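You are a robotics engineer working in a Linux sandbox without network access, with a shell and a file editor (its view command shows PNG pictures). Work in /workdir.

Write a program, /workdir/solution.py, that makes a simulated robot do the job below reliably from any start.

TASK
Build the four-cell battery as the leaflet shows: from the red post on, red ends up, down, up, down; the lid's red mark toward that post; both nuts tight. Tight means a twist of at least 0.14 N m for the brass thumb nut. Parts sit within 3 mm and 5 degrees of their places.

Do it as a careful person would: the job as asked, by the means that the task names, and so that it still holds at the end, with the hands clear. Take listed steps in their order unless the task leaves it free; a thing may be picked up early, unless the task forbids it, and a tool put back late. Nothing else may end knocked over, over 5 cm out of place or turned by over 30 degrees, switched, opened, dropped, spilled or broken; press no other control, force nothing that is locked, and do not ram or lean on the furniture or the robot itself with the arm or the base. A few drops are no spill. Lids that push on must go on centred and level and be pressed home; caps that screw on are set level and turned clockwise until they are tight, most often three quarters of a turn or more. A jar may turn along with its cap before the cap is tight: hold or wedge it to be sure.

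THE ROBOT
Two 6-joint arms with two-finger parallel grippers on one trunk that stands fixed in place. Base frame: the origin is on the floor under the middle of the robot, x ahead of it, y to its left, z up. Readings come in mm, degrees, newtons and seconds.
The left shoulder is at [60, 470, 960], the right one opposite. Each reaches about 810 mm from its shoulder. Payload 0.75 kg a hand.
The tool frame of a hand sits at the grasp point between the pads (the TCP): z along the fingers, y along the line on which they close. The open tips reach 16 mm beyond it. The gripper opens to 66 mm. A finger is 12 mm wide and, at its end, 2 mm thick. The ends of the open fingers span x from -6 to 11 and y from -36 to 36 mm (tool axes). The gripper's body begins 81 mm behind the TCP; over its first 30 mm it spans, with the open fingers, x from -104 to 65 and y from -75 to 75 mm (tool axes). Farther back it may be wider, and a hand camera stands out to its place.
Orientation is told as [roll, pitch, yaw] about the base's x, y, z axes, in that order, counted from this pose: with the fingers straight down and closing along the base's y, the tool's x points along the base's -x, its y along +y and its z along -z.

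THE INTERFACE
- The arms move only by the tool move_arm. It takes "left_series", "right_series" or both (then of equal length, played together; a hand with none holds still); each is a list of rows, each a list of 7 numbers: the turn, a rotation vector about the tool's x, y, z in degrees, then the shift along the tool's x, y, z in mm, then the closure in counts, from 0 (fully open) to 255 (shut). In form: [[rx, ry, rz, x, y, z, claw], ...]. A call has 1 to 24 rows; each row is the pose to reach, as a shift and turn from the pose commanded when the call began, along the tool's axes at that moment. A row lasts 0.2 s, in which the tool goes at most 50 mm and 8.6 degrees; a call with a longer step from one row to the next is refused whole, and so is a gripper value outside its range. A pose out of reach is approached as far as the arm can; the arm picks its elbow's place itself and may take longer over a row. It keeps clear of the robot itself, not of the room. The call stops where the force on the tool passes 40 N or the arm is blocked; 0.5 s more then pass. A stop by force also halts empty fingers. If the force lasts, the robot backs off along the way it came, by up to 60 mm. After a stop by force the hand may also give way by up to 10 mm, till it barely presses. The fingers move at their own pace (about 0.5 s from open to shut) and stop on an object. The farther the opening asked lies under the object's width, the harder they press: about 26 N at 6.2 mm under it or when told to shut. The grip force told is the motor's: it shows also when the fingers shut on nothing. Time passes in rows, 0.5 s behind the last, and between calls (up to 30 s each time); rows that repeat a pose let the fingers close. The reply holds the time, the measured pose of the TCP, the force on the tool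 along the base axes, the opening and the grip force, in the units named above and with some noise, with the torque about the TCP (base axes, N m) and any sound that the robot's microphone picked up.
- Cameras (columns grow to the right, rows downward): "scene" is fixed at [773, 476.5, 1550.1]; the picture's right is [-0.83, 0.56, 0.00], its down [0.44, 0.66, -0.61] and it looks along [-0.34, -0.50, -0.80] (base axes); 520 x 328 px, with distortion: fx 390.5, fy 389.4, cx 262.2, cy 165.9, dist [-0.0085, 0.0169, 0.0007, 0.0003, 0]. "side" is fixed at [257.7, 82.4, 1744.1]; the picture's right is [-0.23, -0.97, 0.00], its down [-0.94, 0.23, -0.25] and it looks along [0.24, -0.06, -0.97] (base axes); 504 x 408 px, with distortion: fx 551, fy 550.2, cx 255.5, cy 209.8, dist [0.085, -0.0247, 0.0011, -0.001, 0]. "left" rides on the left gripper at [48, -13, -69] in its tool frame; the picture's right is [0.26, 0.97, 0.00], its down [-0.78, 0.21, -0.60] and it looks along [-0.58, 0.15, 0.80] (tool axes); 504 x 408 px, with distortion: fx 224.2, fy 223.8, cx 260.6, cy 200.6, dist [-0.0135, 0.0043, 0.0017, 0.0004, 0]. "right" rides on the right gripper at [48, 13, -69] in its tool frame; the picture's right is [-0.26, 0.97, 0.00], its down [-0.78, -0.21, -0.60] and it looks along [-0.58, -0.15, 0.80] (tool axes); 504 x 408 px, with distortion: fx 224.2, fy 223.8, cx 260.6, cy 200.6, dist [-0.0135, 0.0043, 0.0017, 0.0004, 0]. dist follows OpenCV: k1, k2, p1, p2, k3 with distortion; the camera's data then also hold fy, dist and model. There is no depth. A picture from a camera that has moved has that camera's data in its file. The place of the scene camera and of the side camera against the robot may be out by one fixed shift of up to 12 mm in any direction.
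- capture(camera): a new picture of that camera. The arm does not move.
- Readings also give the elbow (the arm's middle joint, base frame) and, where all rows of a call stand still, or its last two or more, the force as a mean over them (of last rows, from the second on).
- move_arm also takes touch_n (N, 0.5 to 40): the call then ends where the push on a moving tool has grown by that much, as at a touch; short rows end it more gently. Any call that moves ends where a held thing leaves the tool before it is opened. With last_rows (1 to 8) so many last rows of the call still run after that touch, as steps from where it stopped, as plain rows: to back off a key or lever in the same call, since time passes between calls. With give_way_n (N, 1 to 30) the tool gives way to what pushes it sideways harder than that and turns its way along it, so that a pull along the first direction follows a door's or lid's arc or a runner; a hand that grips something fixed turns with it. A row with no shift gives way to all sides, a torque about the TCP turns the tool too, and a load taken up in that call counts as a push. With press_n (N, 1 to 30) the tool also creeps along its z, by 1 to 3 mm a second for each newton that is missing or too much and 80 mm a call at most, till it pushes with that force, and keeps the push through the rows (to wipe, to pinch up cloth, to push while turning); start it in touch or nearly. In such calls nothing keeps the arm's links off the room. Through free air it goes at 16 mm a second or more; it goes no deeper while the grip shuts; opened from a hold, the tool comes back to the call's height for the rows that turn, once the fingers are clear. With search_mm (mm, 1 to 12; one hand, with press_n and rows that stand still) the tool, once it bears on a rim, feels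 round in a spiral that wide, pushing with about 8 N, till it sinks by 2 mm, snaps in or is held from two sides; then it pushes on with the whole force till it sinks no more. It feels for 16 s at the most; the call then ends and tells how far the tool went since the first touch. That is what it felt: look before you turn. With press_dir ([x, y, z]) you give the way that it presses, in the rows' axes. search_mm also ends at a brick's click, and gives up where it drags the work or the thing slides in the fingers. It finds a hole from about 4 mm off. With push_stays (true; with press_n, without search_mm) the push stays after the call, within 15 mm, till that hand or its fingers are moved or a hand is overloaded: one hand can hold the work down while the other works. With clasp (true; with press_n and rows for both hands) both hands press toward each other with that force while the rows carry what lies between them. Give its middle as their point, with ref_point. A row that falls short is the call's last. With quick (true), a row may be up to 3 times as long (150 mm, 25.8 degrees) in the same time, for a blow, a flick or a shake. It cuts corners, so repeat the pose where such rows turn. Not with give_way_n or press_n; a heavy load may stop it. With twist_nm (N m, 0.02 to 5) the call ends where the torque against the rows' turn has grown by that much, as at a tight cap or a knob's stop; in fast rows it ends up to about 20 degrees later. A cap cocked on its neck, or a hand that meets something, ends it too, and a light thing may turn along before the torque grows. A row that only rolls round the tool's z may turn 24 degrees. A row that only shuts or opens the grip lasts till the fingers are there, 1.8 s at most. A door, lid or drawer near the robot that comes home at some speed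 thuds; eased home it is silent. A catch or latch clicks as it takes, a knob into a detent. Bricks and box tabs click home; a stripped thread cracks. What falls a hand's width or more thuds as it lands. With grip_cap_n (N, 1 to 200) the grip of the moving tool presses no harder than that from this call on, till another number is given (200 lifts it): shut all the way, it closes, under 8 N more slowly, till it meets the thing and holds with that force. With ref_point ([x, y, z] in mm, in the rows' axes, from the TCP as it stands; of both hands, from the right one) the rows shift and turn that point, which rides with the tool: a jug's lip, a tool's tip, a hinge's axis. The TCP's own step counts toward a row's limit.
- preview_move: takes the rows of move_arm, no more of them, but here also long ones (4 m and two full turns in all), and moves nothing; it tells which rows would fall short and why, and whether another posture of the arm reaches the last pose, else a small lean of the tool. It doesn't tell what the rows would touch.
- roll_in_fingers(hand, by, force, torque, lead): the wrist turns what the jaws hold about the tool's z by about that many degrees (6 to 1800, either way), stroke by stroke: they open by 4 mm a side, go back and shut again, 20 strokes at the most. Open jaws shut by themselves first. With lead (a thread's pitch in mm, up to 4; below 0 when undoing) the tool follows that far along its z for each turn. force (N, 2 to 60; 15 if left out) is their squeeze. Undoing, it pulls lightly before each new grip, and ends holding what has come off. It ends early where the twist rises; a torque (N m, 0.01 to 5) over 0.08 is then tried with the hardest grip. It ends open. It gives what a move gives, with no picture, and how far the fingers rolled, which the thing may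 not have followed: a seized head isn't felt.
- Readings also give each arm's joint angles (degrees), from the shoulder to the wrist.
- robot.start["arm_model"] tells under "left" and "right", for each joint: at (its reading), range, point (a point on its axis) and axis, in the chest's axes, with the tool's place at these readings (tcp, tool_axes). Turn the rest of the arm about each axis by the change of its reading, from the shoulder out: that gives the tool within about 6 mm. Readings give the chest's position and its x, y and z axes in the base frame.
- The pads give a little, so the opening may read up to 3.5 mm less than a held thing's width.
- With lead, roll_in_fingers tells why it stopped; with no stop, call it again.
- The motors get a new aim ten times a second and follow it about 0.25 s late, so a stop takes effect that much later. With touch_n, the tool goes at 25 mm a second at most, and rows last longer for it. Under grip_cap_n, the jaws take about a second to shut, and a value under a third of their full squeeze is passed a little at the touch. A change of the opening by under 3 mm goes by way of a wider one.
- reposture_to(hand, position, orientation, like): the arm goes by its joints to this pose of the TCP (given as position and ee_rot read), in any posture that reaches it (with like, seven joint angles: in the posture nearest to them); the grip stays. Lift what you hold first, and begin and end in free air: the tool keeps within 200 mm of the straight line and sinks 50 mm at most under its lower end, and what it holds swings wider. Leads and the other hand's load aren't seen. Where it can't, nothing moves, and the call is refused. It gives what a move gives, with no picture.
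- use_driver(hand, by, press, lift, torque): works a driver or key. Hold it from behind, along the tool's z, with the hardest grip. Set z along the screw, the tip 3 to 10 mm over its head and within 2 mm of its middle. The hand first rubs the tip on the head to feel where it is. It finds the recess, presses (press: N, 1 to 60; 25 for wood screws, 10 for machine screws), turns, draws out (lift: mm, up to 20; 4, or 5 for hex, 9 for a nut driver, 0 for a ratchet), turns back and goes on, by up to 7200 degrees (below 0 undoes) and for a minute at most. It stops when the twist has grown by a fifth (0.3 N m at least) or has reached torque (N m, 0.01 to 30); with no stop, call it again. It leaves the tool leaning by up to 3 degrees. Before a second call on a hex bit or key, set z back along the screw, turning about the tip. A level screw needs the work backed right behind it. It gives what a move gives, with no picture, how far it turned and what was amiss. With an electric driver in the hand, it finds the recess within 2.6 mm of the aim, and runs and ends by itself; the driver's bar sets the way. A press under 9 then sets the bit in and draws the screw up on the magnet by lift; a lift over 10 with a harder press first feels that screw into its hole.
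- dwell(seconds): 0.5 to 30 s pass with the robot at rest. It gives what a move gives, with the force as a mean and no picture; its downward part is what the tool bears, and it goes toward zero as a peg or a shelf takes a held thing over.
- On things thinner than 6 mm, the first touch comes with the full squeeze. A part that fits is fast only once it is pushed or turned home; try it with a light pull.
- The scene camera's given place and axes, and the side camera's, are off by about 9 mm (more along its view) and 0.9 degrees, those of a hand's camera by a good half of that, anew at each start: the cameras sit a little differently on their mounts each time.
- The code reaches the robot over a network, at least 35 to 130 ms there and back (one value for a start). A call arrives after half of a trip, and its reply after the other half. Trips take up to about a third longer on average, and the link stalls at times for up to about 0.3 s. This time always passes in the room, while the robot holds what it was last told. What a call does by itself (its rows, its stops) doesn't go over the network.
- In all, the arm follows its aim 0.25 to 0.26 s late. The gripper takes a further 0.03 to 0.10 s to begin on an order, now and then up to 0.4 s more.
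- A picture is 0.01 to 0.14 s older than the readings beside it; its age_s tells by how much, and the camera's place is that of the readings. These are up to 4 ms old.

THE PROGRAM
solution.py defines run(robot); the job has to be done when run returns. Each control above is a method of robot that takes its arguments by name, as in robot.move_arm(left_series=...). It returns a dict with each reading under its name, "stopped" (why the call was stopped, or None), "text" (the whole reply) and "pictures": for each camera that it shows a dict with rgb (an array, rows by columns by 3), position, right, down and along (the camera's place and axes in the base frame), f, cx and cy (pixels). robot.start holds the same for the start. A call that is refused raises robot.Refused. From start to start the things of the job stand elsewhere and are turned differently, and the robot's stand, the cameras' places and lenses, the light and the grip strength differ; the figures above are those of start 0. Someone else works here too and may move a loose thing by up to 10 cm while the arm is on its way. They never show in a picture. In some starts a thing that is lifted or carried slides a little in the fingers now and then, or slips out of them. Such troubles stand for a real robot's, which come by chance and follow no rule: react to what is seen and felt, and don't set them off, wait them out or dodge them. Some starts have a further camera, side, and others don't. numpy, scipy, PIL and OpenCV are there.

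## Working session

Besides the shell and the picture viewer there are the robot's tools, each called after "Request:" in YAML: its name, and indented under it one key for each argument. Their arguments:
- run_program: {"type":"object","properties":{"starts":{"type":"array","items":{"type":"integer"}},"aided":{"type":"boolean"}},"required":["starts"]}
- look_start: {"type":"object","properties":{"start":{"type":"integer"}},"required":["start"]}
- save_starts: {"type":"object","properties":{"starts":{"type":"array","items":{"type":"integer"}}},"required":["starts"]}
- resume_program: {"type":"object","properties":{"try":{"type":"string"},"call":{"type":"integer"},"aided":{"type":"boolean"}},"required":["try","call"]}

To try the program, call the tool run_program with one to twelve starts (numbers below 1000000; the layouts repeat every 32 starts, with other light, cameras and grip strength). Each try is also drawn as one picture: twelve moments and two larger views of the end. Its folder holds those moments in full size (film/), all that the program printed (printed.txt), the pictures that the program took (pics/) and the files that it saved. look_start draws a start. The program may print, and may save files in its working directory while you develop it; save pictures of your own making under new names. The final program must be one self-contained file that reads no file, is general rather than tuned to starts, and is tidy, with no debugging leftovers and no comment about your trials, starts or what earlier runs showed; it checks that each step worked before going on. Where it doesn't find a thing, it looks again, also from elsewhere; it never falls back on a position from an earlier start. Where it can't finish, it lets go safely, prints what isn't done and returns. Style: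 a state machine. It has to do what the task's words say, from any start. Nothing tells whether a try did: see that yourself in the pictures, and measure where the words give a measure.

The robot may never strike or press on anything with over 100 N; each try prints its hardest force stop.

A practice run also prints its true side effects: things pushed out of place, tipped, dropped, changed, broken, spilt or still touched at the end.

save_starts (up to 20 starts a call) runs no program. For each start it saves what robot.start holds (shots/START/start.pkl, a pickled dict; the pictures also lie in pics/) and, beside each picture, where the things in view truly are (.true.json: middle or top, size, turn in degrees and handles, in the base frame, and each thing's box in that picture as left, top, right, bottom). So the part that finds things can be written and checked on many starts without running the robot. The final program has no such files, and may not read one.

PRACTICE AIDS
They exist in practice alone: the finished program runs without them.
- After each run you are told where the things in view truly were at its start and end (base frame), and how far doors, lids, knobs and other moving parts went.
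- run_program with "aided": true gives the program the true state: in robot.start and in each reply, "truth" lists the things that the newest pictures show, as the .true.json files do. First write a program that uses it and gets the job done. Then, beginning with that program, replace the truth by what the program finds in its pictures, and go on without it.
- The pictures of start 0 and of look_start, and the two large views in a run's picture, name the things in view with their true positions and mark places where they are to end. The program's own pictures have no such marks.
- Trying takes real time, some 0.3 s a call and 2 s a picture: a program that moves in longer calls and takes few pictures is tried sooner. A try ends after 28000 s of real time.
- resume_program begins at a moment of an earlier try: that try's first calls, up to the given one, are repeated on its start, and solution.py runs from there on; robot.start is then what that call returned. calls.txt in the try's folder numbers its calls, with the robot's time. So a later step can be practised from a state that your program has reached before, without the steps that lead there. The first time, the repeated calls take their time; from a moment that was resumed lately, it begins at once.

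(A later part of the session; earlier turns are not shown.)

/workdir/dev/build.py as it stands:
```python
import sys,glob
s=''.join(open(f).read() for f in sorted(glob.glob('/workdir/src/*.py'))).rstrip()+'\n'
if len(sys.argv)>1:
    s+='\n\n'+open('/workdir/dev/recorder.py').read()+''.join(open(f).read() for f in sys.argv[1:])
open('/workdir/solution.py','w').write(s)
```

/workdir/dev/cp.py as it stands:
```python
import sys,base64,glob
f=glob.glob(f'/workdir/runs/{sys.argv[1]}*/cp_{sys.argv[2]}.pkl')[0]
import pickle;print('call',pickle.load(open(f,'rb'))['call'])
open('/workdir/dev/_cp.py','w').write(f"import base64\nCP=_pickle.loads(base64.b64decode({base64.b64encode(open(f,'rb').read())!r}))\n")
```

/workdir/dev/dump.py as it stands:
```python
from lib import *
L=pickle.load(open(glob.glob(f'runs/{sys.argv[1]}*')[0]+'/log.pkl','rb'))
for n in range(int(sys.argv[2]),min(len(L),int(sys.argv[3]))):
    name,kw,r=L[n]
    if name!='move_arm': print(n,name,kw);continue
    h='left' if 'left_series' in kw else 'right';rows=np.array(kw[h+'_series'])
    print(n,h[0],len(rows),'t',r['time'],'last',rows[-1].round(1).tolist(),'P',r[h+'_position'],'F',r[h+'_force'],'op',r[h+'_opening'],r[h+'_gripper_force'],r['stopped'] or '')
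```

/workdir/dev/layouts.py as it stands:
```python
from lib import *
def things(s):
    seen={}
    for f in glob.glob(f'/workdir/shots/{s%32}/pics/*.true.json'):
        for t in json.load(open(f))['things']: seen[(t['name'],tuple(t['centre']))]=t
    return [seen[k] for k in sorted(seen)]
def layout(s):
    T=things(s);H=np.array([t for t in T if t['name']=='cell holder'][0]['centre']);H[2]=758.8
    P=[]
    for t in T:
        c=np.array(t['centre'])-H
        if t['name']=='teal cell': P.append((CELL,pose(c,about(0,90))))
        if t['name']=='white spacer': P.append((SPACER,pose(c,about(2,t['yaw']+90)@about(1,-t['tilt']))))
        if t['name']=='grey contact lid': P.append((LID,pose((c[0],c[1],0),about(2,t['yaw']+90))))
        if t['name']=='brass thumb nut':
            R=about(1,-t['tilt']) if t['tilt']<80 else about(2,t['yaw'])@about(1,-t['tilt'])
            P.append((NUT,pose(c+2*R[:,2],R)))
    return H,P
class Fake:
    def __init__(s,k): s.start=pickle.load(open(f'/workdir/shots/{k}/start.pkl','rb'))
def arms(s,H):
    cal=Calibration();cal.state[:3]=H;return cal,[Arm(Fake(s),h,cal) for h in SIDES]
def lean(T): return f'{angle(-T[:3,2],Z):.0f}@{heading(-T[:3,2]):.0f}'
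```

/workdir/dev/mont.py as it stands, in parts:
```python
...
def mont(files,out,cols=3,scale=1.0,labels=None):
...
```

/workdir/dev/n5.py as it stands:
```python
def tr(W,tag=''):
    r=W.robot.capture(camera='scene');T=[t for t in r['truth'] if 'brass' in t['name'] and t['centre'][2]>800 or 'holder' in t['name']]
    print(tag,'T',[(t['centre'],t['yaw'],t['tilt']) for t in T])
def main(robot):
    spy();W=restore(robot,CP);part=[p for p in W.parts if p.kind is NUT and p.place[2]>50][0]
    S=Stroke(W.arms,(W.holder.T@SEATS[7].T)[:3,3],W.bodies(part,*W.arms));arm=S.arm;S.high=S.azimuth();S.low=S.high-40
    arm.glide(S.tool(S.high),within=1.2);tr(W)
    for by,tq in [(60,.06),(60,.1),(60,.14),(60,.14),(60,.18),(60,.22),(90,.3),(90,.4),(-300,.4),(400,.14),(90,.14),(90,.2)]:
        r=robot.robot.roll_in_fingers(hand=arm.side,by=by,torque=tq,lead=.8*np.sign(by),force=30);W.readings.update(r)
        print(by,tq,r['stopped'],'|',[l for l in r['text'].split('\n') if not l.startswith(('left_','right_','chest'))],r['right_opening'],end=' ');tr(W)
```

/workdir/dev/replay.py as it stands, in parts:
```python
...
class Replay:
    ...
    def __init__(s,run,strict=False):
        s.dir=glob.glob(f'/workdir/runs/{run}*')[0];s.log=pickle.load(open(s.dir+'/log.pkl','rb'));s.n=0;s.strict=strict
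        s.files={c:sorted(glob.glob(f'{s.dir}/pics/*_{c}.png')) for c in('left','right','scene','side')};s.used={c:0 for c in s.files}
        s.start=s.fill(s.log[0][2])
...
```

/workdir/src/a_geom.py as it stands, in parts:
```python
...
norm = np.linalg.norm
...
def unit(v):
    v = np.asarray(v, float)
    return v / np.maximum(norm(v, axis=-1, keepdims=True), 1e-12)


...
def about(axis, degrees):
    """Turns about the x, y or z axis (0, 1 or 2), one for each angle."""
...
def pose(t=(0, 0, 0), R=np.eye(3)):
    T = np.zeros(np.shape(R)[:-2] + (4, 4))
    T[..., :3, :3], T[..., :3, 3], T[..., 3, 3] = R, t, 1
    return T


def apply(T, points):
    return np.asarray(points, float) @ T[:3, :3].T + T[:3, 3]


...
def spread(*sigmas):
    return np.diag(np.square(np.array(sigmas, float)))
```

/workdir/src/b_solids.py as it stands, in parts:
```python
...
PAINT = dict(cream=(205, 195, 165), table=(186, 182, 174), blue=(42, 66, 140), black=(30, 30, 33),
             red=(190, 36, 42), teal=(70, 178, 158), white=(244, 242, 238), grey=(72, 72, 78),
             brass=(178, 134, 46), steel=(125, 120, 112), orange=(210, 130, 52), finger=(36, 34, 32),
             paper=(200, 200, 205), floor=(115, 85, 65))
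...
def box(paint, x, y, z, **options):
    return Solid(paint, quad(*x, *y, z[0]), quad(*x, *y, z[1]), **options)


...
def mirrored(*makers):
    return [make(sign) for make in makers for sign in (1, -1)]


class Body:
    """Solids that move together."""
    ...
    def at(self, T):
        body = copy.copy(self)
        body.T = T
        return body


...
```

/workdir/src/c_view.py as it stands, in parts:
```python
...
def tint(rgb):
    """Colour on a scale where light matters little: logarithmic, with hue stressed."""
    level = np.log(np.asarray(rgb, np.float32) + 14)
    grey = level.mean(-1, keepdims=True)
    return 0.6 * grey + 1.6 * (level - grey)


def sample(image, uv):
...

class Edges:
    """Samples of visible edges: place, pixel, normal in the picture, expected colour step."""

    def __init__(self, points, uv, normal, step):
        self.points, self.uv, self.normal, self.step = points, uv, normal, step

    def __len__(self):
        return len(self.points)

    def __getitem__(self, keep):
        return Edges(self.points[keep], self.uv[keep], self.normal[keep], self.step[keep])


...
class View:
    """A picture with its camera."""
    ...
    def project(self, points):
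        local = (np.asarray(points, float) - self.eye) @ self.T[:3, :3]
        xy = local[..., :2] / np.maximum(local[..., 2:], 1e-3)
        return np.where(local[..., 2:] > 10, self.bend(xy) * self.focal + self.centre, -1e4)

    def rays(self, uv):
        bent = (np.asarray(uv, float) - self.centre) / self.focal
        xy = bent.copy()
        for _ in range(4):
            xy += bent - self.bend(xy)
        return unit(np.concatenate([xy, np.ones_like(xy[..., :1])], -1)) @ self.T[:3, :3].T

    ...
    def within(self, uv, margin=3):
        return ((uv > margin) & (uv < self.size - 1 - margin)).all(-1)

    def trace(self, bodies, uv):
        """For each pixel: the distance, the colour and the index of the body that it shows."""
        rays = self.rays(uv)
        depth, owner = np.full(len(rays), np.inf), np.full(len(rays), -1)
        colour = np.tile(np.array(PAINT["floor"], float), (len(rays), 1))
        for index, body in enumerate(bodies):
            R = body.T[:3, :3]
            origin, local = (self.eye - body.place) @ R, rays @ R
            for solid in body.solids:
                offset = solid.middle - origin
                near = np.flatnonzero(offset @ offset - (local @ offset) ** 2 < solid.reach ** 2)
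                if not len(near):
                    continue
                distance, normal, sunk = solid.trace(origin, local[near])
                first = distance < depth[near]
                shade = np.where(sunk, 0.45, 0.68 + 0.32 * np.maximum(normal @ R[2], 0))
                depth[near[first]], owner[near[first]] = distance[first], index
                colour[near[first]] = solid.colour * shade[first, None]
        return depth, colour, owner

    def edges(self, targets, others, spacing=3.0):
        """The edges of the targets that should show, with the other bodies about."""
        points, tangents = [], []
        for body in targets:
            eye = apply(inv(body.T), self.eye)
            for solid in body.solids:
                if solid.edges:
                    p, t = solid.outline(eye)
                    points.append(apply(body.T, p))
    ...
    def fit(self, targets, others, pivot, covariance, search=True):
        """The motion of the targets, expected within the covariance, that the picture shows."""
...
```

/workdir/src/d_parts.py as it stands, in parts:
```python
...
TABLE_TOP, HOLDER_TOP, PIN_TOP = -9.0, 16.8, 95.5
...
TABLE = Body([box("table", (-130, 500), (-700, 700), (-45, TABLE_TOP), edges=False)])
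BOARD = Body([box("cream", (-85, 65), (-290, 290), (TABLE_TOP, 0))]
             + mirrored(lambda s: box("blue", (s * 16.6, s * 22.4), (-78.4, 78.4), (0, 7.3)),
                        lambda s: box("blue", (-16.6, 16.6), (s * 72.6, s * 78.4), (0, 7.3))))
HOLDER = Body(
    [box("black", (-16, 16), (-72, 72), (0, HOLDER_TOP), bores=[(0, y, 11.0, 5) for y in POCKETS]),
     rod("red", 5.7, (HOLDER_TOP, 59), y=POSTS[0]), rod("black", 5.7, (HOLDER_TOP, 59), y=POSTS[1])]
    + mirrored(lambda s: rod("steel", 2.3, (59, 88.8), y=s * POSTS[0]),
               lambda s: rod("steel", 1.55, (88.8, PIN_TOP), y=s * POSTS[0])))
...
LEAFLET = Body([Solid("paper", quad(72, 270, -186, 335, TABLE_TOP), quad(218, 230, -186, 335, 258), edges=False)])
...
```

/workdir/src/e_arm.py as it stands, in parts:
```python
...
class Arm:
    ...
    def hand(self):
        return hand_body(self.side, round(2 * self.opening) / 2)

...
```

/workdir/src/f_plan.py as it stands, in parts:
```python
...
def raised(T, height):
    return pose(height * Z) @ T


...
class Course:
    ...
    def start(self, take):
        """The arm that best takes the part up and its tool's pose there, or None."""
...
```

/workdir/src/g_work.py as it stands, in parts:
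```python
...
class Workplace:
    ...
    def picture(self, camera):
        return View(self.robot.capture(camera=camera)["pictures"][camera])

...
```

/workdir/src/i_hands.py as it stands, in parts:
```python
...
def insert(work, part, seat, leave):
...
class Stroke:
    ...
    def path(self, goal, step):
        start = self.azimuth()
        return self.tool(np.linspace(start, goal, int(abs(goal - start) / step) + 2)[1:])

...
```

Request:
resume_program:
  try: "027_start1"
  call: 388
  aided: true

```text
start 1: the program ran to its end; ended at 880 s after 0 calls; force stops 0; side effects: none; picture: runs/028_start1/film.png
truly, at the start (base frame, mm): teal cell middle [440.0, 150.0, 769.0], turned 0.0 degrees; teal cell middle [440.0, 45.0, 769.0], turned 0.0 degrees; teal cell middle [500.0, 150.0, 769.0], turned 0.0 degrees; teal cell middle [500.0, 45.0, 769.0], turned 0.0 degrees; white spacer middle [440.0, -275.0, 763.0], turned -90.0 degrees; grey contact lid middle [510.0, -275.0, 774.0], turned -90.0 degrees; brass thumb nut middle [423.0, -101.0, 766.0], turned 73.0 degrees; brass thumb nut middle [374.0, -28.0, 757.0], turned 163.0 degrees; roll stick middle [495.0, 302.0, 816.0], turned to -0.0 degrees (shut -25.0, open 25.0); cell holder middle [485.0, -90.0, 807.0], turned -90.0 degrees; transmitter power button middle [495.0, 350.0, 792.0], slid to -0.0 (shut 0.0, open 2.0); cream pack board middle [475.0, -90.0, 758.0], turned -90.0 degrees; radio transmitter middle [518.0, 350.0, 771.0], turned -90.0 degrees; throttle stick middle [483.0, 398.0, 813.0], turned to -25.0 degrees (shut -25.0, open 25.0); arming switch middle [550.0, 418.0, 806.0], turned to -25.0 degrees (shut -25.0, open 25.0); cell leaflet middle [655.0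, -60.0, 883.0], turned -90.0 degrees
truly, at the end (base frame, mm): teal cell middle [485.0, -127.0, 799.0], turned -179.0 degrees; teal cell middle [485.0, -78.0, 799.0], turned -91.0 degrees; teal cell middle [485.0, -102.0, 799.0], turned -90.0 degrees; teal cell middle [486.0, -54.0, 799.0], turned 54.0 degrees; white spacer middle [485.0, -90.0, 823.0], turned -90.0 degrees; grey contact lid middle [485.0, -90.0, 842.0], turned -91.0 degrees; brass thumb nut middle [484.0, -152.0, 849.0], turned 88.0 degrees; brass thumb nut middle [374.0, -28.0, 757.0], turned 163.0 degrees; cell holder middle [485.0, -90.0, 807.0], turned -90.0 degrees; cream pack board middle [475.0, -90.0, 758.0], turned -90.0 degrees; cell leaflet middle [655.0, -60.0, 883.0], turned -90.0 degrees; roll stick middle [495.0, 302.0, 816.0], turned to -0.0 degrees (shut -25.0, open 25.0); throttle stick middle [483.0, 398.0, 813.0], turned to -25.0 degrees (shut -25.0, open 25.0); transmitter power button middle [495.0, 350.0, 792.0], slid to -0.0 (shut 0.0, open 2.0); radio transmitter middle [518.0, 350.0, 771.0], turned -90.0 degrees; arming switch middle [550.0, 418.0, 806.0], turned to -25.0 degrees (shut -25.0, open 25.0)
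truly, parts that move: roll stick turns from -25 (shut) to 25 (open) degrees: -0 at the start, -0 to -0 on the way, -0 at the end; transmitter power button slides from 0 (shut) to 2 (open) mm: -0 at the start, -0 to -0 on the way, -0 at the end; throttle stick turns from -25 (shut) to 25 (open) degrees: -25 at the start, -25 to -25 on the way, -25 at the end; arming switch turns from -25 (shut) to 25 (open) degrees: -25 at the start, -25 to -25 on the way, -25 at the end; tare button slides from 0 (shut) to 2 (open) mm: -0 at the start, -0 to -0 on the way, -0 at the end; motor bell turns from 0 (shut) to 360 (open) degrees: 0 at the start, 0 to 0 on the way, 0 at the end; pliers handle turns from 0 (shut) to 35 (open) degrees: 0 at the start, 0 to 0 on the way, 0 at the end
elf.line(T, pace))
                ~~~~~~~~~^^^^^^^^^
  File "solution.py", line 802, in line
    raise Trouble(f"the {self.side} arm does not reach")
<run_path>.Trouble: the right arm does not reach

calls 0 cpu 0
```

```bash
cd /workdir; cut -c1-530 runs/028_start1/out.txt | head -24
```

```text
Traceback (most recent call last):
  File "solution.py", line 1400, in run
    try: main(R)
         ~~~~^^^
  File "solution.py", line 1472, in main
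    arm.glide(S.tool(S.high),within=1.2);tr(W)
    ~~~~~~~~~^^^^^^^^^^^^^^^^^^^^^^^^^^^
  File "solution.py", line 808, in glide
    self.follow(self.line(T, pace))
                ~~~~~~~~~^^^^^^^^^
  File "solution.py", line 802, in line
    raise Trouble(f"the {self.side} arm does not reach")
<run_path>.Trouble: the right arm does not reach
```

```bash
cd /workdir; sed -i 's#{sys.argv\[1\]}\*/cp_#{sys.argv[1]}/cp_#' dev/cp.py; sed -i "s#glob.glob(f'/workdir/runs/{run}\*')\[0\]#sorted(glob.glob(f'/workdir/runs/{run}*'))[0]#" dev/replay.py; sed -i "s#glob.glob(f'runs/{sys.argv\[1\]}\*')\[0\]#sorted(glob.glob(f'runs/{sys.argv[1]}*'))[0]#" dev/dump.py; python3 dev/cp.py 027_start1 down; python3 dev/build.py dev/y0.py dev/_cp.py dev/n5.py
```

```text
call 388
```

Request:
resume_program:
  try: "027_start1"
  call: 388
  aided: true

```text
start 1: the program ran to its end; ended at 1080 s after 28 calls; force stops 0; side effects: none; picture: runs/029_start1/film.png
truly, at the start (base frame, mm): teal cell middle [440.0, 150.0, 769.0], turned 0.0 degrees; teal cell middle [440.0, 45.0, 769.0], turned 0.0 degrees; teal cell middle [500.0, 150.0, 769.0], turned 0.0 degrees; teal cell middle [500.0, 45.0, 769.0], turned 0.0 degrees; white spacer middle [440.0, -275.0, 763.0], turned -90.0 degrees; grey contact lid middle [510.0, -275.0, 774.0], turned -90.0 degrees; brass thumb nut middle [423.0, -101.0, 766.0], turned 73.0 degrees; brass thumb nut middle [374.0, -28.0, 757.0], turned 163.0 degrees; roll stick middle [495.0, 302.0, 816.0], turned to -0.0 degrees (shut -25.0, open 25.0); cell holder middle [485.0, -90.0, 807.0], turned -90.0 degrees; transmitter power button middle [495.0, 350.0, 792.0], slid to -0.0 (shut 0.0, open 2.0); cream pack board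 middle [475.0, -90.0, 758.0], turned -90.0 degrees; radio transmitter middle [518.0, 350.0, 771.0], turned -90.0 degrees; throttle stick middle [483.0, 398.0, 813.0], turned to -25.0 degrees (shut -25.0, open 25.0); arming switch middle [550.0, 418.0, 806.0], turned to -25.0 degrees (shut -25.0, open 25.0); cell leaflet middle [655.0, -60.0, 883.0], turned -90.0 degrees
truly, at the end (base frame, mm): teal cell middle [485.0, -126.0, 799.0], turned -179.0 degrees; teal cell middle [486.0, -77.0, 799.0], turned -91.0 degrees; teal cell middle [485.0, -101.0, 799.0], turned -90.0 degrees; teal cell middle [485.0, -53.0, 799.0], turned 54.0 degrees; white spacer middle [486.0, -89.0, 823.0], turned -90.0 degrees; grey contact lid middle [486.0, -89.0, 842.0], turned -90.0 degrees; brass thumb nut middle [485.0, -151.0, 849.0], turned 67.0 degrees; brass thumb nut middle [374.0, -28.0, 757.0], turned 163.0 degrees; cell holder middle [485.0, -90.0, 807.0], turned -90.0 degrees; cream pack board middle [475.0, -90.0, 758.0], turned -90.0 degrees; cell leaflet middle [655.0, -60.0, 883.0], turned -90.0 degrees; roll stick middle [495.0, 302.0, 816.0], turned to -0.0 degrees (shut -25.0, open 25.0); throttle stick middle [483.0, 398.0, 813.0], turned to -25.0 degrees (shut -25.0, open 25.0); transmitter power button middle [495.0, 350.0, 792.0], slid to -0.0 (shut 0.0, open 2.0); radio transmitter middle [518.0, 350.0, 771.0], turned -90.0 degrees; arming switch middle [550.0, 418.0, 806.0], turned to -25.0 degrees (shut -25.0, open 25.0)
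truly, parts that move: roll stick turns from -25 (shut) to 25 (open) degrees: -0 at the start, -0 to -0 on the way, -0 at the end; transmitter power button slides from 0 (shut) to 2 (open) mm: -0 at the start, -0 to -0 on the way, -0 at the end; throttle stick turns from -25 (shut) to 25 (open) degrees: -25 at the start, -25 to -25 on the way, -25 at the end; arming switch turns from -25 (shut) to 25 (open) degrees: -25 at the start, -25 to -25 on the way, -25 at the end
calls 16 cpu 1
```

```bash
cd /workdir; cut -c1-530 runs/029_start1/out.txt | head -24
```

```text
 T [([484.0, -152.0, 849.0], 88.0, 0), ([485.0, -90.0, 807.0], -90.0, 0)]
60 0.06 the twist at the wrist rose to the torque asked for | ['time: 898.8', 'fingers rolled: 10.0', 'strokes: 2', 'stopped: the twist at the wrist rose to the torque asked for'] 32.2  T [([485.0, -152.0, 849.0], 86.0, 0), ([485.0, -91.0, 807.0], -90.0, 0)]
60 0.1 the twist at the wrist rose to the torque asked for | ['time: 909.7', 'fingers rolled: 0.0', 'strokes: 2', 'stopped: the twist at the wrist rose to the torque asked for'] 32.2  T [([485.0, -152.0, 849.0], 82.0, 0), ([485.0, -91.0, 807.0], -90.0, 0)]
60 0.14 the twist at the wrist rose to the torque asked for | ['time: 920.9', 'fingers rolled: 0.0', 'strokes: 2', 'stopped: the twist at the wrist rose to the torque asked for'] 32.2  T [([485.0, -152.0, 849.0], 76.0, 0), ([485.0, -91.0, 807.0], -90.0, 0)]
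60 0.14 the twist at the wrist rose to the torque asked for | ['time: 932.1', 'fingers rolled: 0.0', 'strokes: 2', 'stopped: the twist at the wrist rose to the torque asked for'] 32.2  T [([485.0, -152.0, 849.0], 70.0, 0), ([485.0, -91.0, 807.0], -90.0, 0)]
60 0.18 the twist at the wrist rose to the torque asked for | ['time: 942.9', 'fingers rolled: 0.0', 'strokes: 2', 'stopped: the twist at the wrist rose to the torque asked for'] 32.2  T [([485.0, -152.0, 849.0], 63.0, 0), ([485.0, -91.0, 807.0], -90.0, 0)]
60 0.22 the twist at the wrist rose to the torque asked for | ['time: 953.9', 'fingers rolled: 0.0', 'strokes: 2', 'stopped: the twist at the wrist rose to the torque asked for'] 31.9  T [([485.0, -152.0, 849.0], 59.0, 0), ([485.0, -91.0, 807.0], -90.0, 0)]
90 0.3 the twist at the wrist rose to the torque asked for | ['time: 965.0', 'fingers rolled: 4.0', 'strokes: 2', 'stopped: the twist at the wrist rose to the torque asked for'] 31.9  T [([485.0, -152.0, 849.0], 55.0, 0), ([485.0, -91.0, 807.0], -90.0, 0)]
90 0.4 None | ['time: 981.6', 'fingers rolled: 90.0', 'strokes: 3'] 32.5  T [([484.0, -151.0, 849.0], 54.0, 0), ([485.0, -90.0, 807.0], -90.0, 0)]
-300 0.4 None | ['time: 1007.2', 'fingers rolled: -300.0', 'strokes: 3'] 31.6  T [([485.0, -151.0, 850.0], -5.0, 0), ([485.0, -90.0, 807.0], -90.0, 0)]
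400 0.14 the twist at the wrist rose to the torque asked for | ['time: 1057.7', 'fingers rolled: 291.0', 'strokes: 4', 'stopped: the twist at the wrist rose to the torque asked for'] 65.7  T [([485.0, -151.0, 849.0], 92.0, 0), ([486.0, -90.0, 807.0], -90.0, 0)]
90 0.14 the twist at the wrist rose to the torque asked for | ['time: 1068.9', 'fingers rolled: 5.0', 'strokes: 2', 'stopped: the twist at the wrist rose to the torque asked for'] 31.9  T [([485.0, -151.0, 849.0], 77.0, 0), ([486.0, -90.0, 807.0], -90.0, 0)]
90 0.2 the twist at the wrist rose to the torque asked for | ['time: 1080.1', 'fingers rolled: 11.0', 'strokes: 2', 'stopped: the twist at the wrist rose to the torque asked for'] 31.9  T [([485.0, -151.0, 849.0], 67.0, 0), ([485.0, -90.0, 807.0], -90.0, 0)]
```

```bash
cd /workdir; python3 - <<'E'
import sys;sys.path.insert(0,'dev')
from layouts import *
ims=[];lab=[]
for s in (0,26,31,16):
    st=Fake(s).start
    for c in ('scene','left','right'):
        ims.append(np.ascontiguousarray(st['pictures'][c]['rgb'][...,::-1]));lab.append(f'{s} {c}')
mont(ims,'pics/a.png',3,.8,lab)
print([s for s in range(32) if 'side' in Fake(s).start['pictures']])
for s in range(0,32,4):
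    p=Fake(s).start['pictures']['scene'];print(s,np.round(p['position']),np.round(p['along'],2),p['rgb'].shape,round(p['f']),Fake(s).start['left_position'])
E
```

```text
[0, 1, 2, 3, 4, 5, 6, 7, 8, 9, 10, 11, 12, 13, 14, 15, 16, 17, 18, 19, 20, 21, 22, 23, 24, 25, 26, 27, 28, 29, 30, 31]
0 [ 773.  476. 1550.] [-0.34 -0.5  -0.8 ] (328, 520, 3) 390 [381.2, 168.7, 975.5]
4 [ 972.   69. 1476.] [-0.69 -0.18 -0.7 ] (328, 520, 3) 438 [334.5, 110.5, 1030.0]
8 [ 834. -289. 1507.] [-0.55  0.29 -0.78] (328, 520, 3) 368 [271.5, 98.8, 1081.5]
12 [ 957. -214. 1444.] [-0.63  0.31 -0.72] (328, 520, 3) 412 [357.3, 215.4, 1026.7]
16 [ 144.  615. 1344.] [ 0.42 -0.72 -0.56] (328, 520, 3) 430 [310.6, 168.7, 1045.9]
20 [1003. -226. 1382.] [-0.78  0.17 -0.61] (328, 520, 3) 438 [323.1, 143.4, 1046.4]
24 [ 902. -293. 1408.] [-0.62  0.41 -0.67] (328, 520, 3) 373 [375.7, 336.4, 1087.0]
28 [ 742.  342. 1529.] [-0.42 -0.39 -0.82] (328, 520, 3) 406 [351.2, 226.8, 1078.9]
```

View /workdir/pics/a.png

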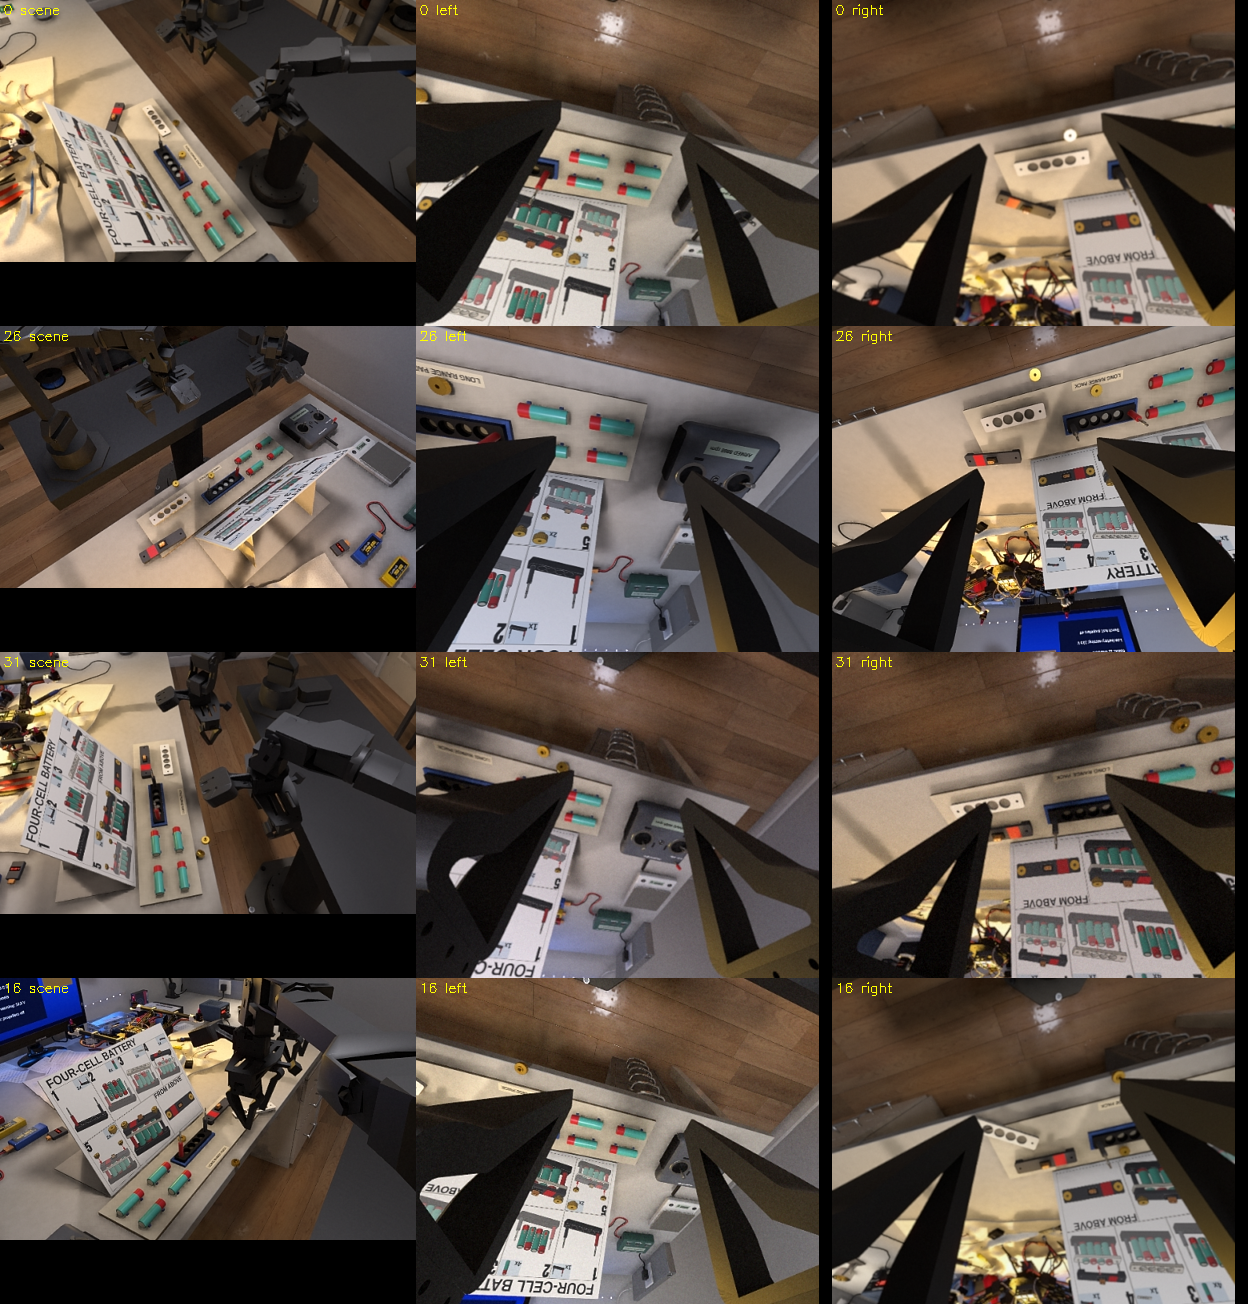

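```bash
cd /workdir; cat > src/f_spot.py <<'E'
# ----------------------------------------------------------------------------
# Finding: a picture is redrawn as from above and searched for a thing's top view.
# ----------------------------------------------------------------------------
GRAIN = 2.0


def lattice(x, y, z):
    xs, ys = np.meshgrid(np.arange(x[0], x[1] + 0.1, GRAIN), np.arange(y[0], y[1] + 0.1, GRAIN), indexing="ij")
    return np.dstack([xs, ys, np.full_like(xs, z)])


def top_view(bodies, reach):
    """The tints that these bodies show from high above, on a plain ground."""
    points = lattice((-reach[0], reach[0]), (-reach[1], reach[1]), 0.0)
    eye = np.array([0.0, 0.0, 3000.0])
    colour = trace(bodies + [TABLE.at(pose(-50 * Z))], eye, unit(points - eye).reshape(-1, 3))[1]
    return cv2.GaussianBlur(tint(colour).reshape(points.shape), (0, 0), 0.8)


def sightings(view, bodies, yaws, points, hiders, count):
    """The poses among a lattice of points, the likeliest first, at which the bodies seem to lie in the picture."""
    uv = view.project(points)
    depth = trace(hiders, view.eye, unit(points - view.eye).reshape(-1, 3))[0].reshape(points.shape[:2])
    shown = view.within(uv) & (depth > norm(points - view.eye, axis=-1))
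    if not shown.any():
        return []
    tints = sample(view.tints, uv)
    tints[~shown] = np.median(tints[shown], axis=0)
    scores = []
    for yaw in yaws:
        turned = [body.at(pose(R=about(2, yaw)) @ body.T) for body in bodies]
        reach = GRAIN * np.ceil((np.abs(apply(turned[0].T, turned[0].points)).max(0) + 7) / GRAIN)
        template = top_view(turned, reach)
        across, along = (int(k / GRAIN) for k in reach[:2])
        padded = cv2.copyMakeBorder(tints, across, across, along, along, cv2.BORDER_REPLICATE)
        scores.append(cv2.matchTemplate(padded, template, cv2.TM_CCOEFF_NORMED))
    best, score, found = np.argmax(scores, axis=0), np.max(scores, axis=0) * shown, []
    for _ in range(count):
        peak = np.unravel_index(score.argmax(), score.shape)
        if score[peak] > 0.3:
            found.append((score[peak], pose(points[peak], about(2, yaws[best[peak]]))))
        score[norm(points - points[peak], axis=-1) < 16] = 0
    return found


E
python3 - <<'E'
p='src/c_view.py';s=open(p).read()
a=s.index("    def trace(self, bodies, uv):");b=s.index("    def edges(self")
s=s[:a]+'''    def trace(self, bodies, uv):
        return trace(bodies, self.eye, self.rays(uv))

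'''+s[b:]
s=s.replace('''class Edges:''','''def trace(bodies, eye, rays):
    """For each ray: the distance, the colour and the index of the body that it meets."""
    depth, owner = np.full(len(rays), np.inf), np.full(len(rays), -1)
    colour = np.tile(np.array(PAINT["floor"], float), (len(rays), 1))
    for index, body in enumerate(bodies):
        R = body.T[:3, :3]
        origin, local = (eye - body.place) @ R, rays @ R
        for solid in body.solids:
            offset = solid.middle - origin
            near = np.flatnonzero(offset @ offset - (local @ offset) ** 2 < solid.reach ** 2)
            if not len(near):
                continue
            distance, normal, sunk = solid.trace(origin, local[near])
            first = distance < depth[near]
            shade = np.where(sunk, 0.45, 0.68 + 0.32 * np.maximum(normal @ R[2], 0))
            depth[near[first]], owner[near[first]] = distance[first], index
            colour[near[first]] = solid.colour * shade[first, None]
    return depth, colour, owner


class Edges:''')
open(p,'w').write(s)
p='src/d_parts.py';s=open(p).read()
s=s.replace('''BOARD = Body([box("cream", (-85, 65), (-290, 290), (TABLE_TOP, 0))]
             + mirrored(lambda s: box("blue", (s * 16.6, s * 22.4), (-78.4, 78.4), (0, 7.3)),
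                        lambda s: box("blue", (-16.6, 16.6), (s * 72.6, s * 78.4), (0, 7.3))))''','''FRAME = Body(mirrored(lambda s: box("blue", (s * 16.6, s * 22.4), (-78.4, 78.4), (0, 7.3)),
                      lambda s: box("blue", (-16.6, 16.6), (s * 72.6, s * 78.4), (0, 7.3))))
BOARD = Body([box("cream", (-85, 65), (-290, 290), (TABLE_TOP, 0))] + FRAME.solids)''')
open(p,'w').write(s)
E
cat > dev/b1.py <<'E'
from layouts import *
for s in map(int,sys.argv[1:]) if sys.argv[1:] else range(32):
    H,P=layout(s);st=Fake(s).start;print(s,end=' ')
    for c in ('scene','side','left','right'):
        v=View(st['pictures'][c]);t=time.time();W=Workplace(Fake(s))
        hands=[a.hand().at(a.T) for a in W.arms]
        F=sightings(v,[FRAME,HOLDER],np.arange(-20,21,5),lattice((300,750),(-350,350),769),hands,3);out=[]
        for sc,T in F[:2]:
            T=raised(T,-10);B=[HOLDER.at(T),BOARD.at(T)];f=v.fit(B,[TABLE.at(T),LEAFLET.at(T)]+hands,T[:3,3],spread(5,5,3,1.5,1.5,2.5))
            e=norm(((f.move@T)[:3,3]-H)[:2]);out.append(f'{sc:.2f} {f.share:.2f}/{f.count} e{e:.0f}')
        print('|',c[:2],' ; '.join(out),end=' ')
    print(f'{time.time()-t:.1f}s')
E
python3 dev/b1.py
```

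```text
0 | sc 0.71 0.57/91 e17 ; 0.64 0.01/2 e172 | si 0.74 0.59/135 e9 ; 0.64 0.23/46 e151 | le 0.55 0.08/32 e206 ; 0.54 0.08/35 e197 | ri 0.58 0.10/33 e395 ; 0.57 0.05/20 e195 0.4s
1 | sc 0.67 0.61/103 e14 ; 0.61 0.60/104 e13 | si 0.56 0.17/23 e145 ; 0.54 0.10/21 e170 | le 0.55 0.06/21 e384 ; 0.55 0.47/186 e37 | ri 0.66 0.56/164 e29 ; 0.62 0.46/175 e40 0.4s
2 | sc 0.68 0.79/220 e9 ; 0.66 0.14/24 e421 | si 0.71 0.49/229 e44 ; 0.69 0.57/249 e33 | le 0.67 0.74/230 e56 ; 0.63 0.71/219 e73 | ri 0.71 0.48/195 e19 ; 0.66 0.50/202 e17 0.4s
3 | sc 0.71 0.62/122 e17 ; 0.67 0.23/45 e183 | si 0.69 0.35/61 e5 ; 0.58 0.44/67 e13 | le 0.71 0.53/202 e38 ; 0.67 0.37/147 e43 | ri 0.65 0.48/141 e26 ; 0.63 0.43/132 e26 0.4s
4 | sc 0.65 0.71/170 e17 ; 0.56 0.15/37 e149 | si 0.61 0.82/369 e31 ; 0.60 0.16/71 e281 | le 0.55 0.07/17 e397 ; 0.55 0.05/14 e242 | ri 0.55 0.30/81 e199 ; 0.53 0.10/41 e150 0.4s
5 | sc 0.69 0.70/121 e18 ; 0.66 0.76/183 e15 | si 0.68 0.73/131 e3 ; 0.58 0.69/131 e2 | le 0.57 0.17/52 e176 ; 0.57 0.15/42 e198 | ri 0.66 0.08/26 e372 ; 0.64 0.10/21 e93 0.4s
6 | sc 0.63 0.70/82 e15 ; 0.56 0.21/30 e131 | si 0.63 0.18/53 e176 ; 0.59 0.11/30 e188 | le 0.59 0.12/34 e170 ; 0.58 0.13/35 e219 | ri 0.62 0.11/48 e160 ; 0.62 0.46/135 e25 0.5s
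7 | sc 0.74 0.76/176 e14 ; 0.68 0.72/172 e18 | si 0.73 0.59/107 e12 ; 0.61 0.54/108 e11 | le 0.51 0.16/45 e357 ; 0.49 0.12/43 e133 | ri 0.70 0.10/16 e219 ; 0.68 0.11/16 e225 0.4s
8 | sc 0.71 0.66/113 e17 ; 0.63 0.08/16 e259 | si 0.64 0.18/43 e153 ; 0.58 0.16/34 e165 | le 0.57 0.18/51 e185 ; 0.57 0.16/46 e177 | ri 0.73 0.63/165 e5 ; 0.62 0.46/111 e17 0.4s
9 | sc 0.75 0.74/97 e11 ; 0.72 0.82/101 e12 | si 0.73 0.64/120 e12 ; 0.61 0.48/97 e12 | le 0.58 0.06/22 e253 ; 0.57 0.05/13 e399 | ri 0.67 0.07/16 e195 ; 0.66 0.04/10 e205 0.4s
10 | sc 0.77 0.64/79 e9 ; 0.74 0.60/75 e5 | si 0.67 0.29/61 e5 ; 0.65 0.16/36 e155 | le 0.54 0.16/45 e375 ; 0.53 0.12/47 e163 | ri 0.60 0.53/209 e44 ; 0.59 0.68/273 e21 0.4s
11 | sc 0.72 0.63/87 e4 ; 0.64 0.49/70 e8 | si 0.64 0.17/48 e164 ; 0.57 0.11/27 e171 | le 0.73 0.05/9 e39 ; 0.70 0.06/14 e43 | ri 0.70 0.71/250 e4 ; 0.67 0.71/256 e4 0.4s
12 | sc 0.65 0.77/162 e11 ; 0.57 0.75/158 e9 | si 0.65 0.19/52 e153 ; 0.61 0.24/40 e1 | le 0.58 0.09/37 e205 ; 0.57 0.07/24 e227 | ri 0.60 0.18/53 e174 ; 0.60 0.11/34 e165 0.4s
13 | sc 0.68 0.75/117 e13 ; 0.58 0.67/106 e15 | si 0.64 0.63/102 e10 ; 0.60 0.54/92 e11 | le 0.57 0.16/54 e214 ; 0.57 0.16/56 e202 | ri 0.60 0.06/24 e152 ; 0.59 0.07/31 e142 0.4s
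14 | sc 0.72 0.80/118 e11 ; 0.68 0.82/119 e15 | si 0.73 0.73/242 e23 ; 0.65 0.76/250 e20 | le 0.55 0.07/28 e163 ; 0.53 0.06/23 e151 | ri 0.66 0.21/50 e46 ; 0.65 0.28/61 e134 0.4s
15 | sc 0.69 0.61/126 e4 ; 0.64 0.28/66 e199 | si 0.74 0.91/224 e13 ; 0.60 0.87/228 e13 | le 0.64 0.59/195 e11 ; 0.62 0.26/95 e48 | ri 0.56 0.29/91 e161 ; 0.55 0.25/64 e161 0.4s
16 | sc 0.71 0.67/191 e28 ; 0.63 0.68/198 e33 | si 0.65 0.20/41 e168 ; 0.58 0.11/21 e176 | le 0.53 0.15/51 e183 ; 0.53 0.10/29 e370 | ri 0.74 0.07/15 e152 ; 0.72 0.06/12 e165 0.4s
17 | sc 0.74 0.75/162 e16 ; 0.70 0.69/116 e10 | si 0.64 0.61/87 e2 ; 0.56 0.58/84 e1 | le 0.72 0.49/148 e22 ; 0.66 0.47/131 e26 | ri 0.54 0.44/128 e48 ; 0.54 0.16/46 e214 0.4s
18 | sc 0.76 0.57/95 e1 ; 0.69 0.55/95 e3 | si 0.67 0.21/42 e169 ; 0.59 0.15/27 e178 | le 0.47 0.12/41 e148 ; 0.46 0.09/28 e382 | ri 0.71 0.64/248 e25 ; 0.68 0.08/16 e208 0.4s
19 | sc 0.77 0.55/97 e27 ; 0.70 0.45/79 e32 | si 0.76 0.75/147 e1 ; 0.61 0.65/140 e1 | le 0.67 0.05/9 e86 ; 0.65 0.05/9 e97 | ri 0.56 0.34/61 e33 ; 0.52 0.23/43 e28 0.5s
20 | sc 0.69 0.10/22 e420 ; 0.67 0.84/193 e8 | si 0.58 0.06/13 e145 ; 0.57 0.13/25 e146 | le 0.69 0.70/172 e23 ; 0.65 0.51/139 e44 | ri 0.64 0.18/67 e170 ; 0.60 0.12/42 e154 0.4s
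21 | sc 0.77 0.68/148 e16 ; 0.71 0.66/146 e21 | si 0.72 0.70/118 e2 ; 0.59 0.59/107 e0 | le 0.51 0.09/30 e299 ; 0.50 0.04/18 e173 | ri 0.60 0.17/50 e176 ; 0.59 0.17/52 e171 0.4s
22 | sc 0.73 0.65/193 e33 ; 0.69 0.54/173 e38 | si 0.64 0.45/72 e2 ; 0.59 0.33/55 e7 | le 0.66 0.07/16 e92 ; 0.64 0.08/16 e76 | ri 0.67 0.54/169 e13 ; 0.61 0.36/121 e210 0.5s
23 | sc 0.67 0.65/115 e16 ; 0.58 0.60/104 e18 | si 0.73 0.66/71 e15 ; 0.66 0.68/76 e20 | le 0.59 0.13/32 e196 ; 0.55 0.15/34 e260 | ri 0.63 0.01/5 e321 ; 0.63 0.08/33 e177 0.4s
24 | sc 0.69 0.76/140 e10 ; 0.59 0.77/141 e11 | si 0.65 0.15/32 e138 ; 0.65 0.15/28 e13 | le 0.65 0.08/11 e88 ; 0.62 0.08/13 e79 | ri 0.67 0.50/132 e40 ; 0.62 0.15/39 e125 0.5s
25 | sc 0.75 0.70/187 e10 ; 0.69 0.68/182 e15 | si 0.74 0.57/126 e7 ; 0.67 0.18/53 e160 | le 0.55 0.12/54 e160 ; 0.52 0.08/36 e156 | ri 0.69 0.68/171 e6 ; 0.66 0.69/161 e6 0.5s
26 | sc 0.70 0.59/79 e13 ; 0.64 0.57/77 e15 | si 0.72 0.67/154 e11 ; 0.63 0.33/76 e30 | le 0.68 0.59/193 e13 ; 0.61 0.51/164 e17 | ri 0.73 0.63/170 e13 ; 0.69 0.27/58 e159 0.4s
27 | sc 0.75 0.71/169 e0 ; 0.70 0.62/160 e6 | si 0.63 0.66/113 e6 ; 0.56 0.48/80 e17 | le 0.70 0.40/102 e48 ; 0.68 0.46/126 e26 | ri 0.69 0.51/144 e12 ; 0.66 0.31/92 e30 0.4s
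28 | sc 0.69 0.69/123 e2 ; 0.60 0.64/114 e4 | si 0.66 0.18/36 e153 ; 0.59 0.15/23 e102 | le 0.56 0.23/64 e43 ; 0.54 0.01/3 e137 | ri 0.67 0.41/106 e19 ; 0.65 0.58/140 e14 0.4s
29 | sc 0.74 0.12/24 e323 ; 0.70 0.62/129 e15 | si 0.65 0.85/219 e11 ; 0.56 0.80/216 e11 | le 0.65 0.46/153 e27 ; 0.64 0.24/89 e44 | ri 0.70 0.06/13 e192 ; 0.70 0.08/15 e175 0.4s
30 | sc 0.69 0.89/316 e14 ; 0.59 0.89/255 e13 | si 0.75 0.71/129 e11 ; 0.61 0.50/97 e14 | le 0.57 0.04/9 e441 ; 0.57 0.16/27 e102 | ri 0.70 0.63/140 e7 ; 0.61 0.62/145 e6 0.4s
31 | sc 0.75 0.60/95 e10 ; 0.67 0.65/95 e7 | si 0.59 0.30/30 e152 ; 0.54 0.16/22 e169 | le 0.60 0.16/45 e520 ; 0.56 0.13/49 e241 | ri 0.71 0.80/338 e3 ; 0.68 0.74/353 e3 0.4s
```

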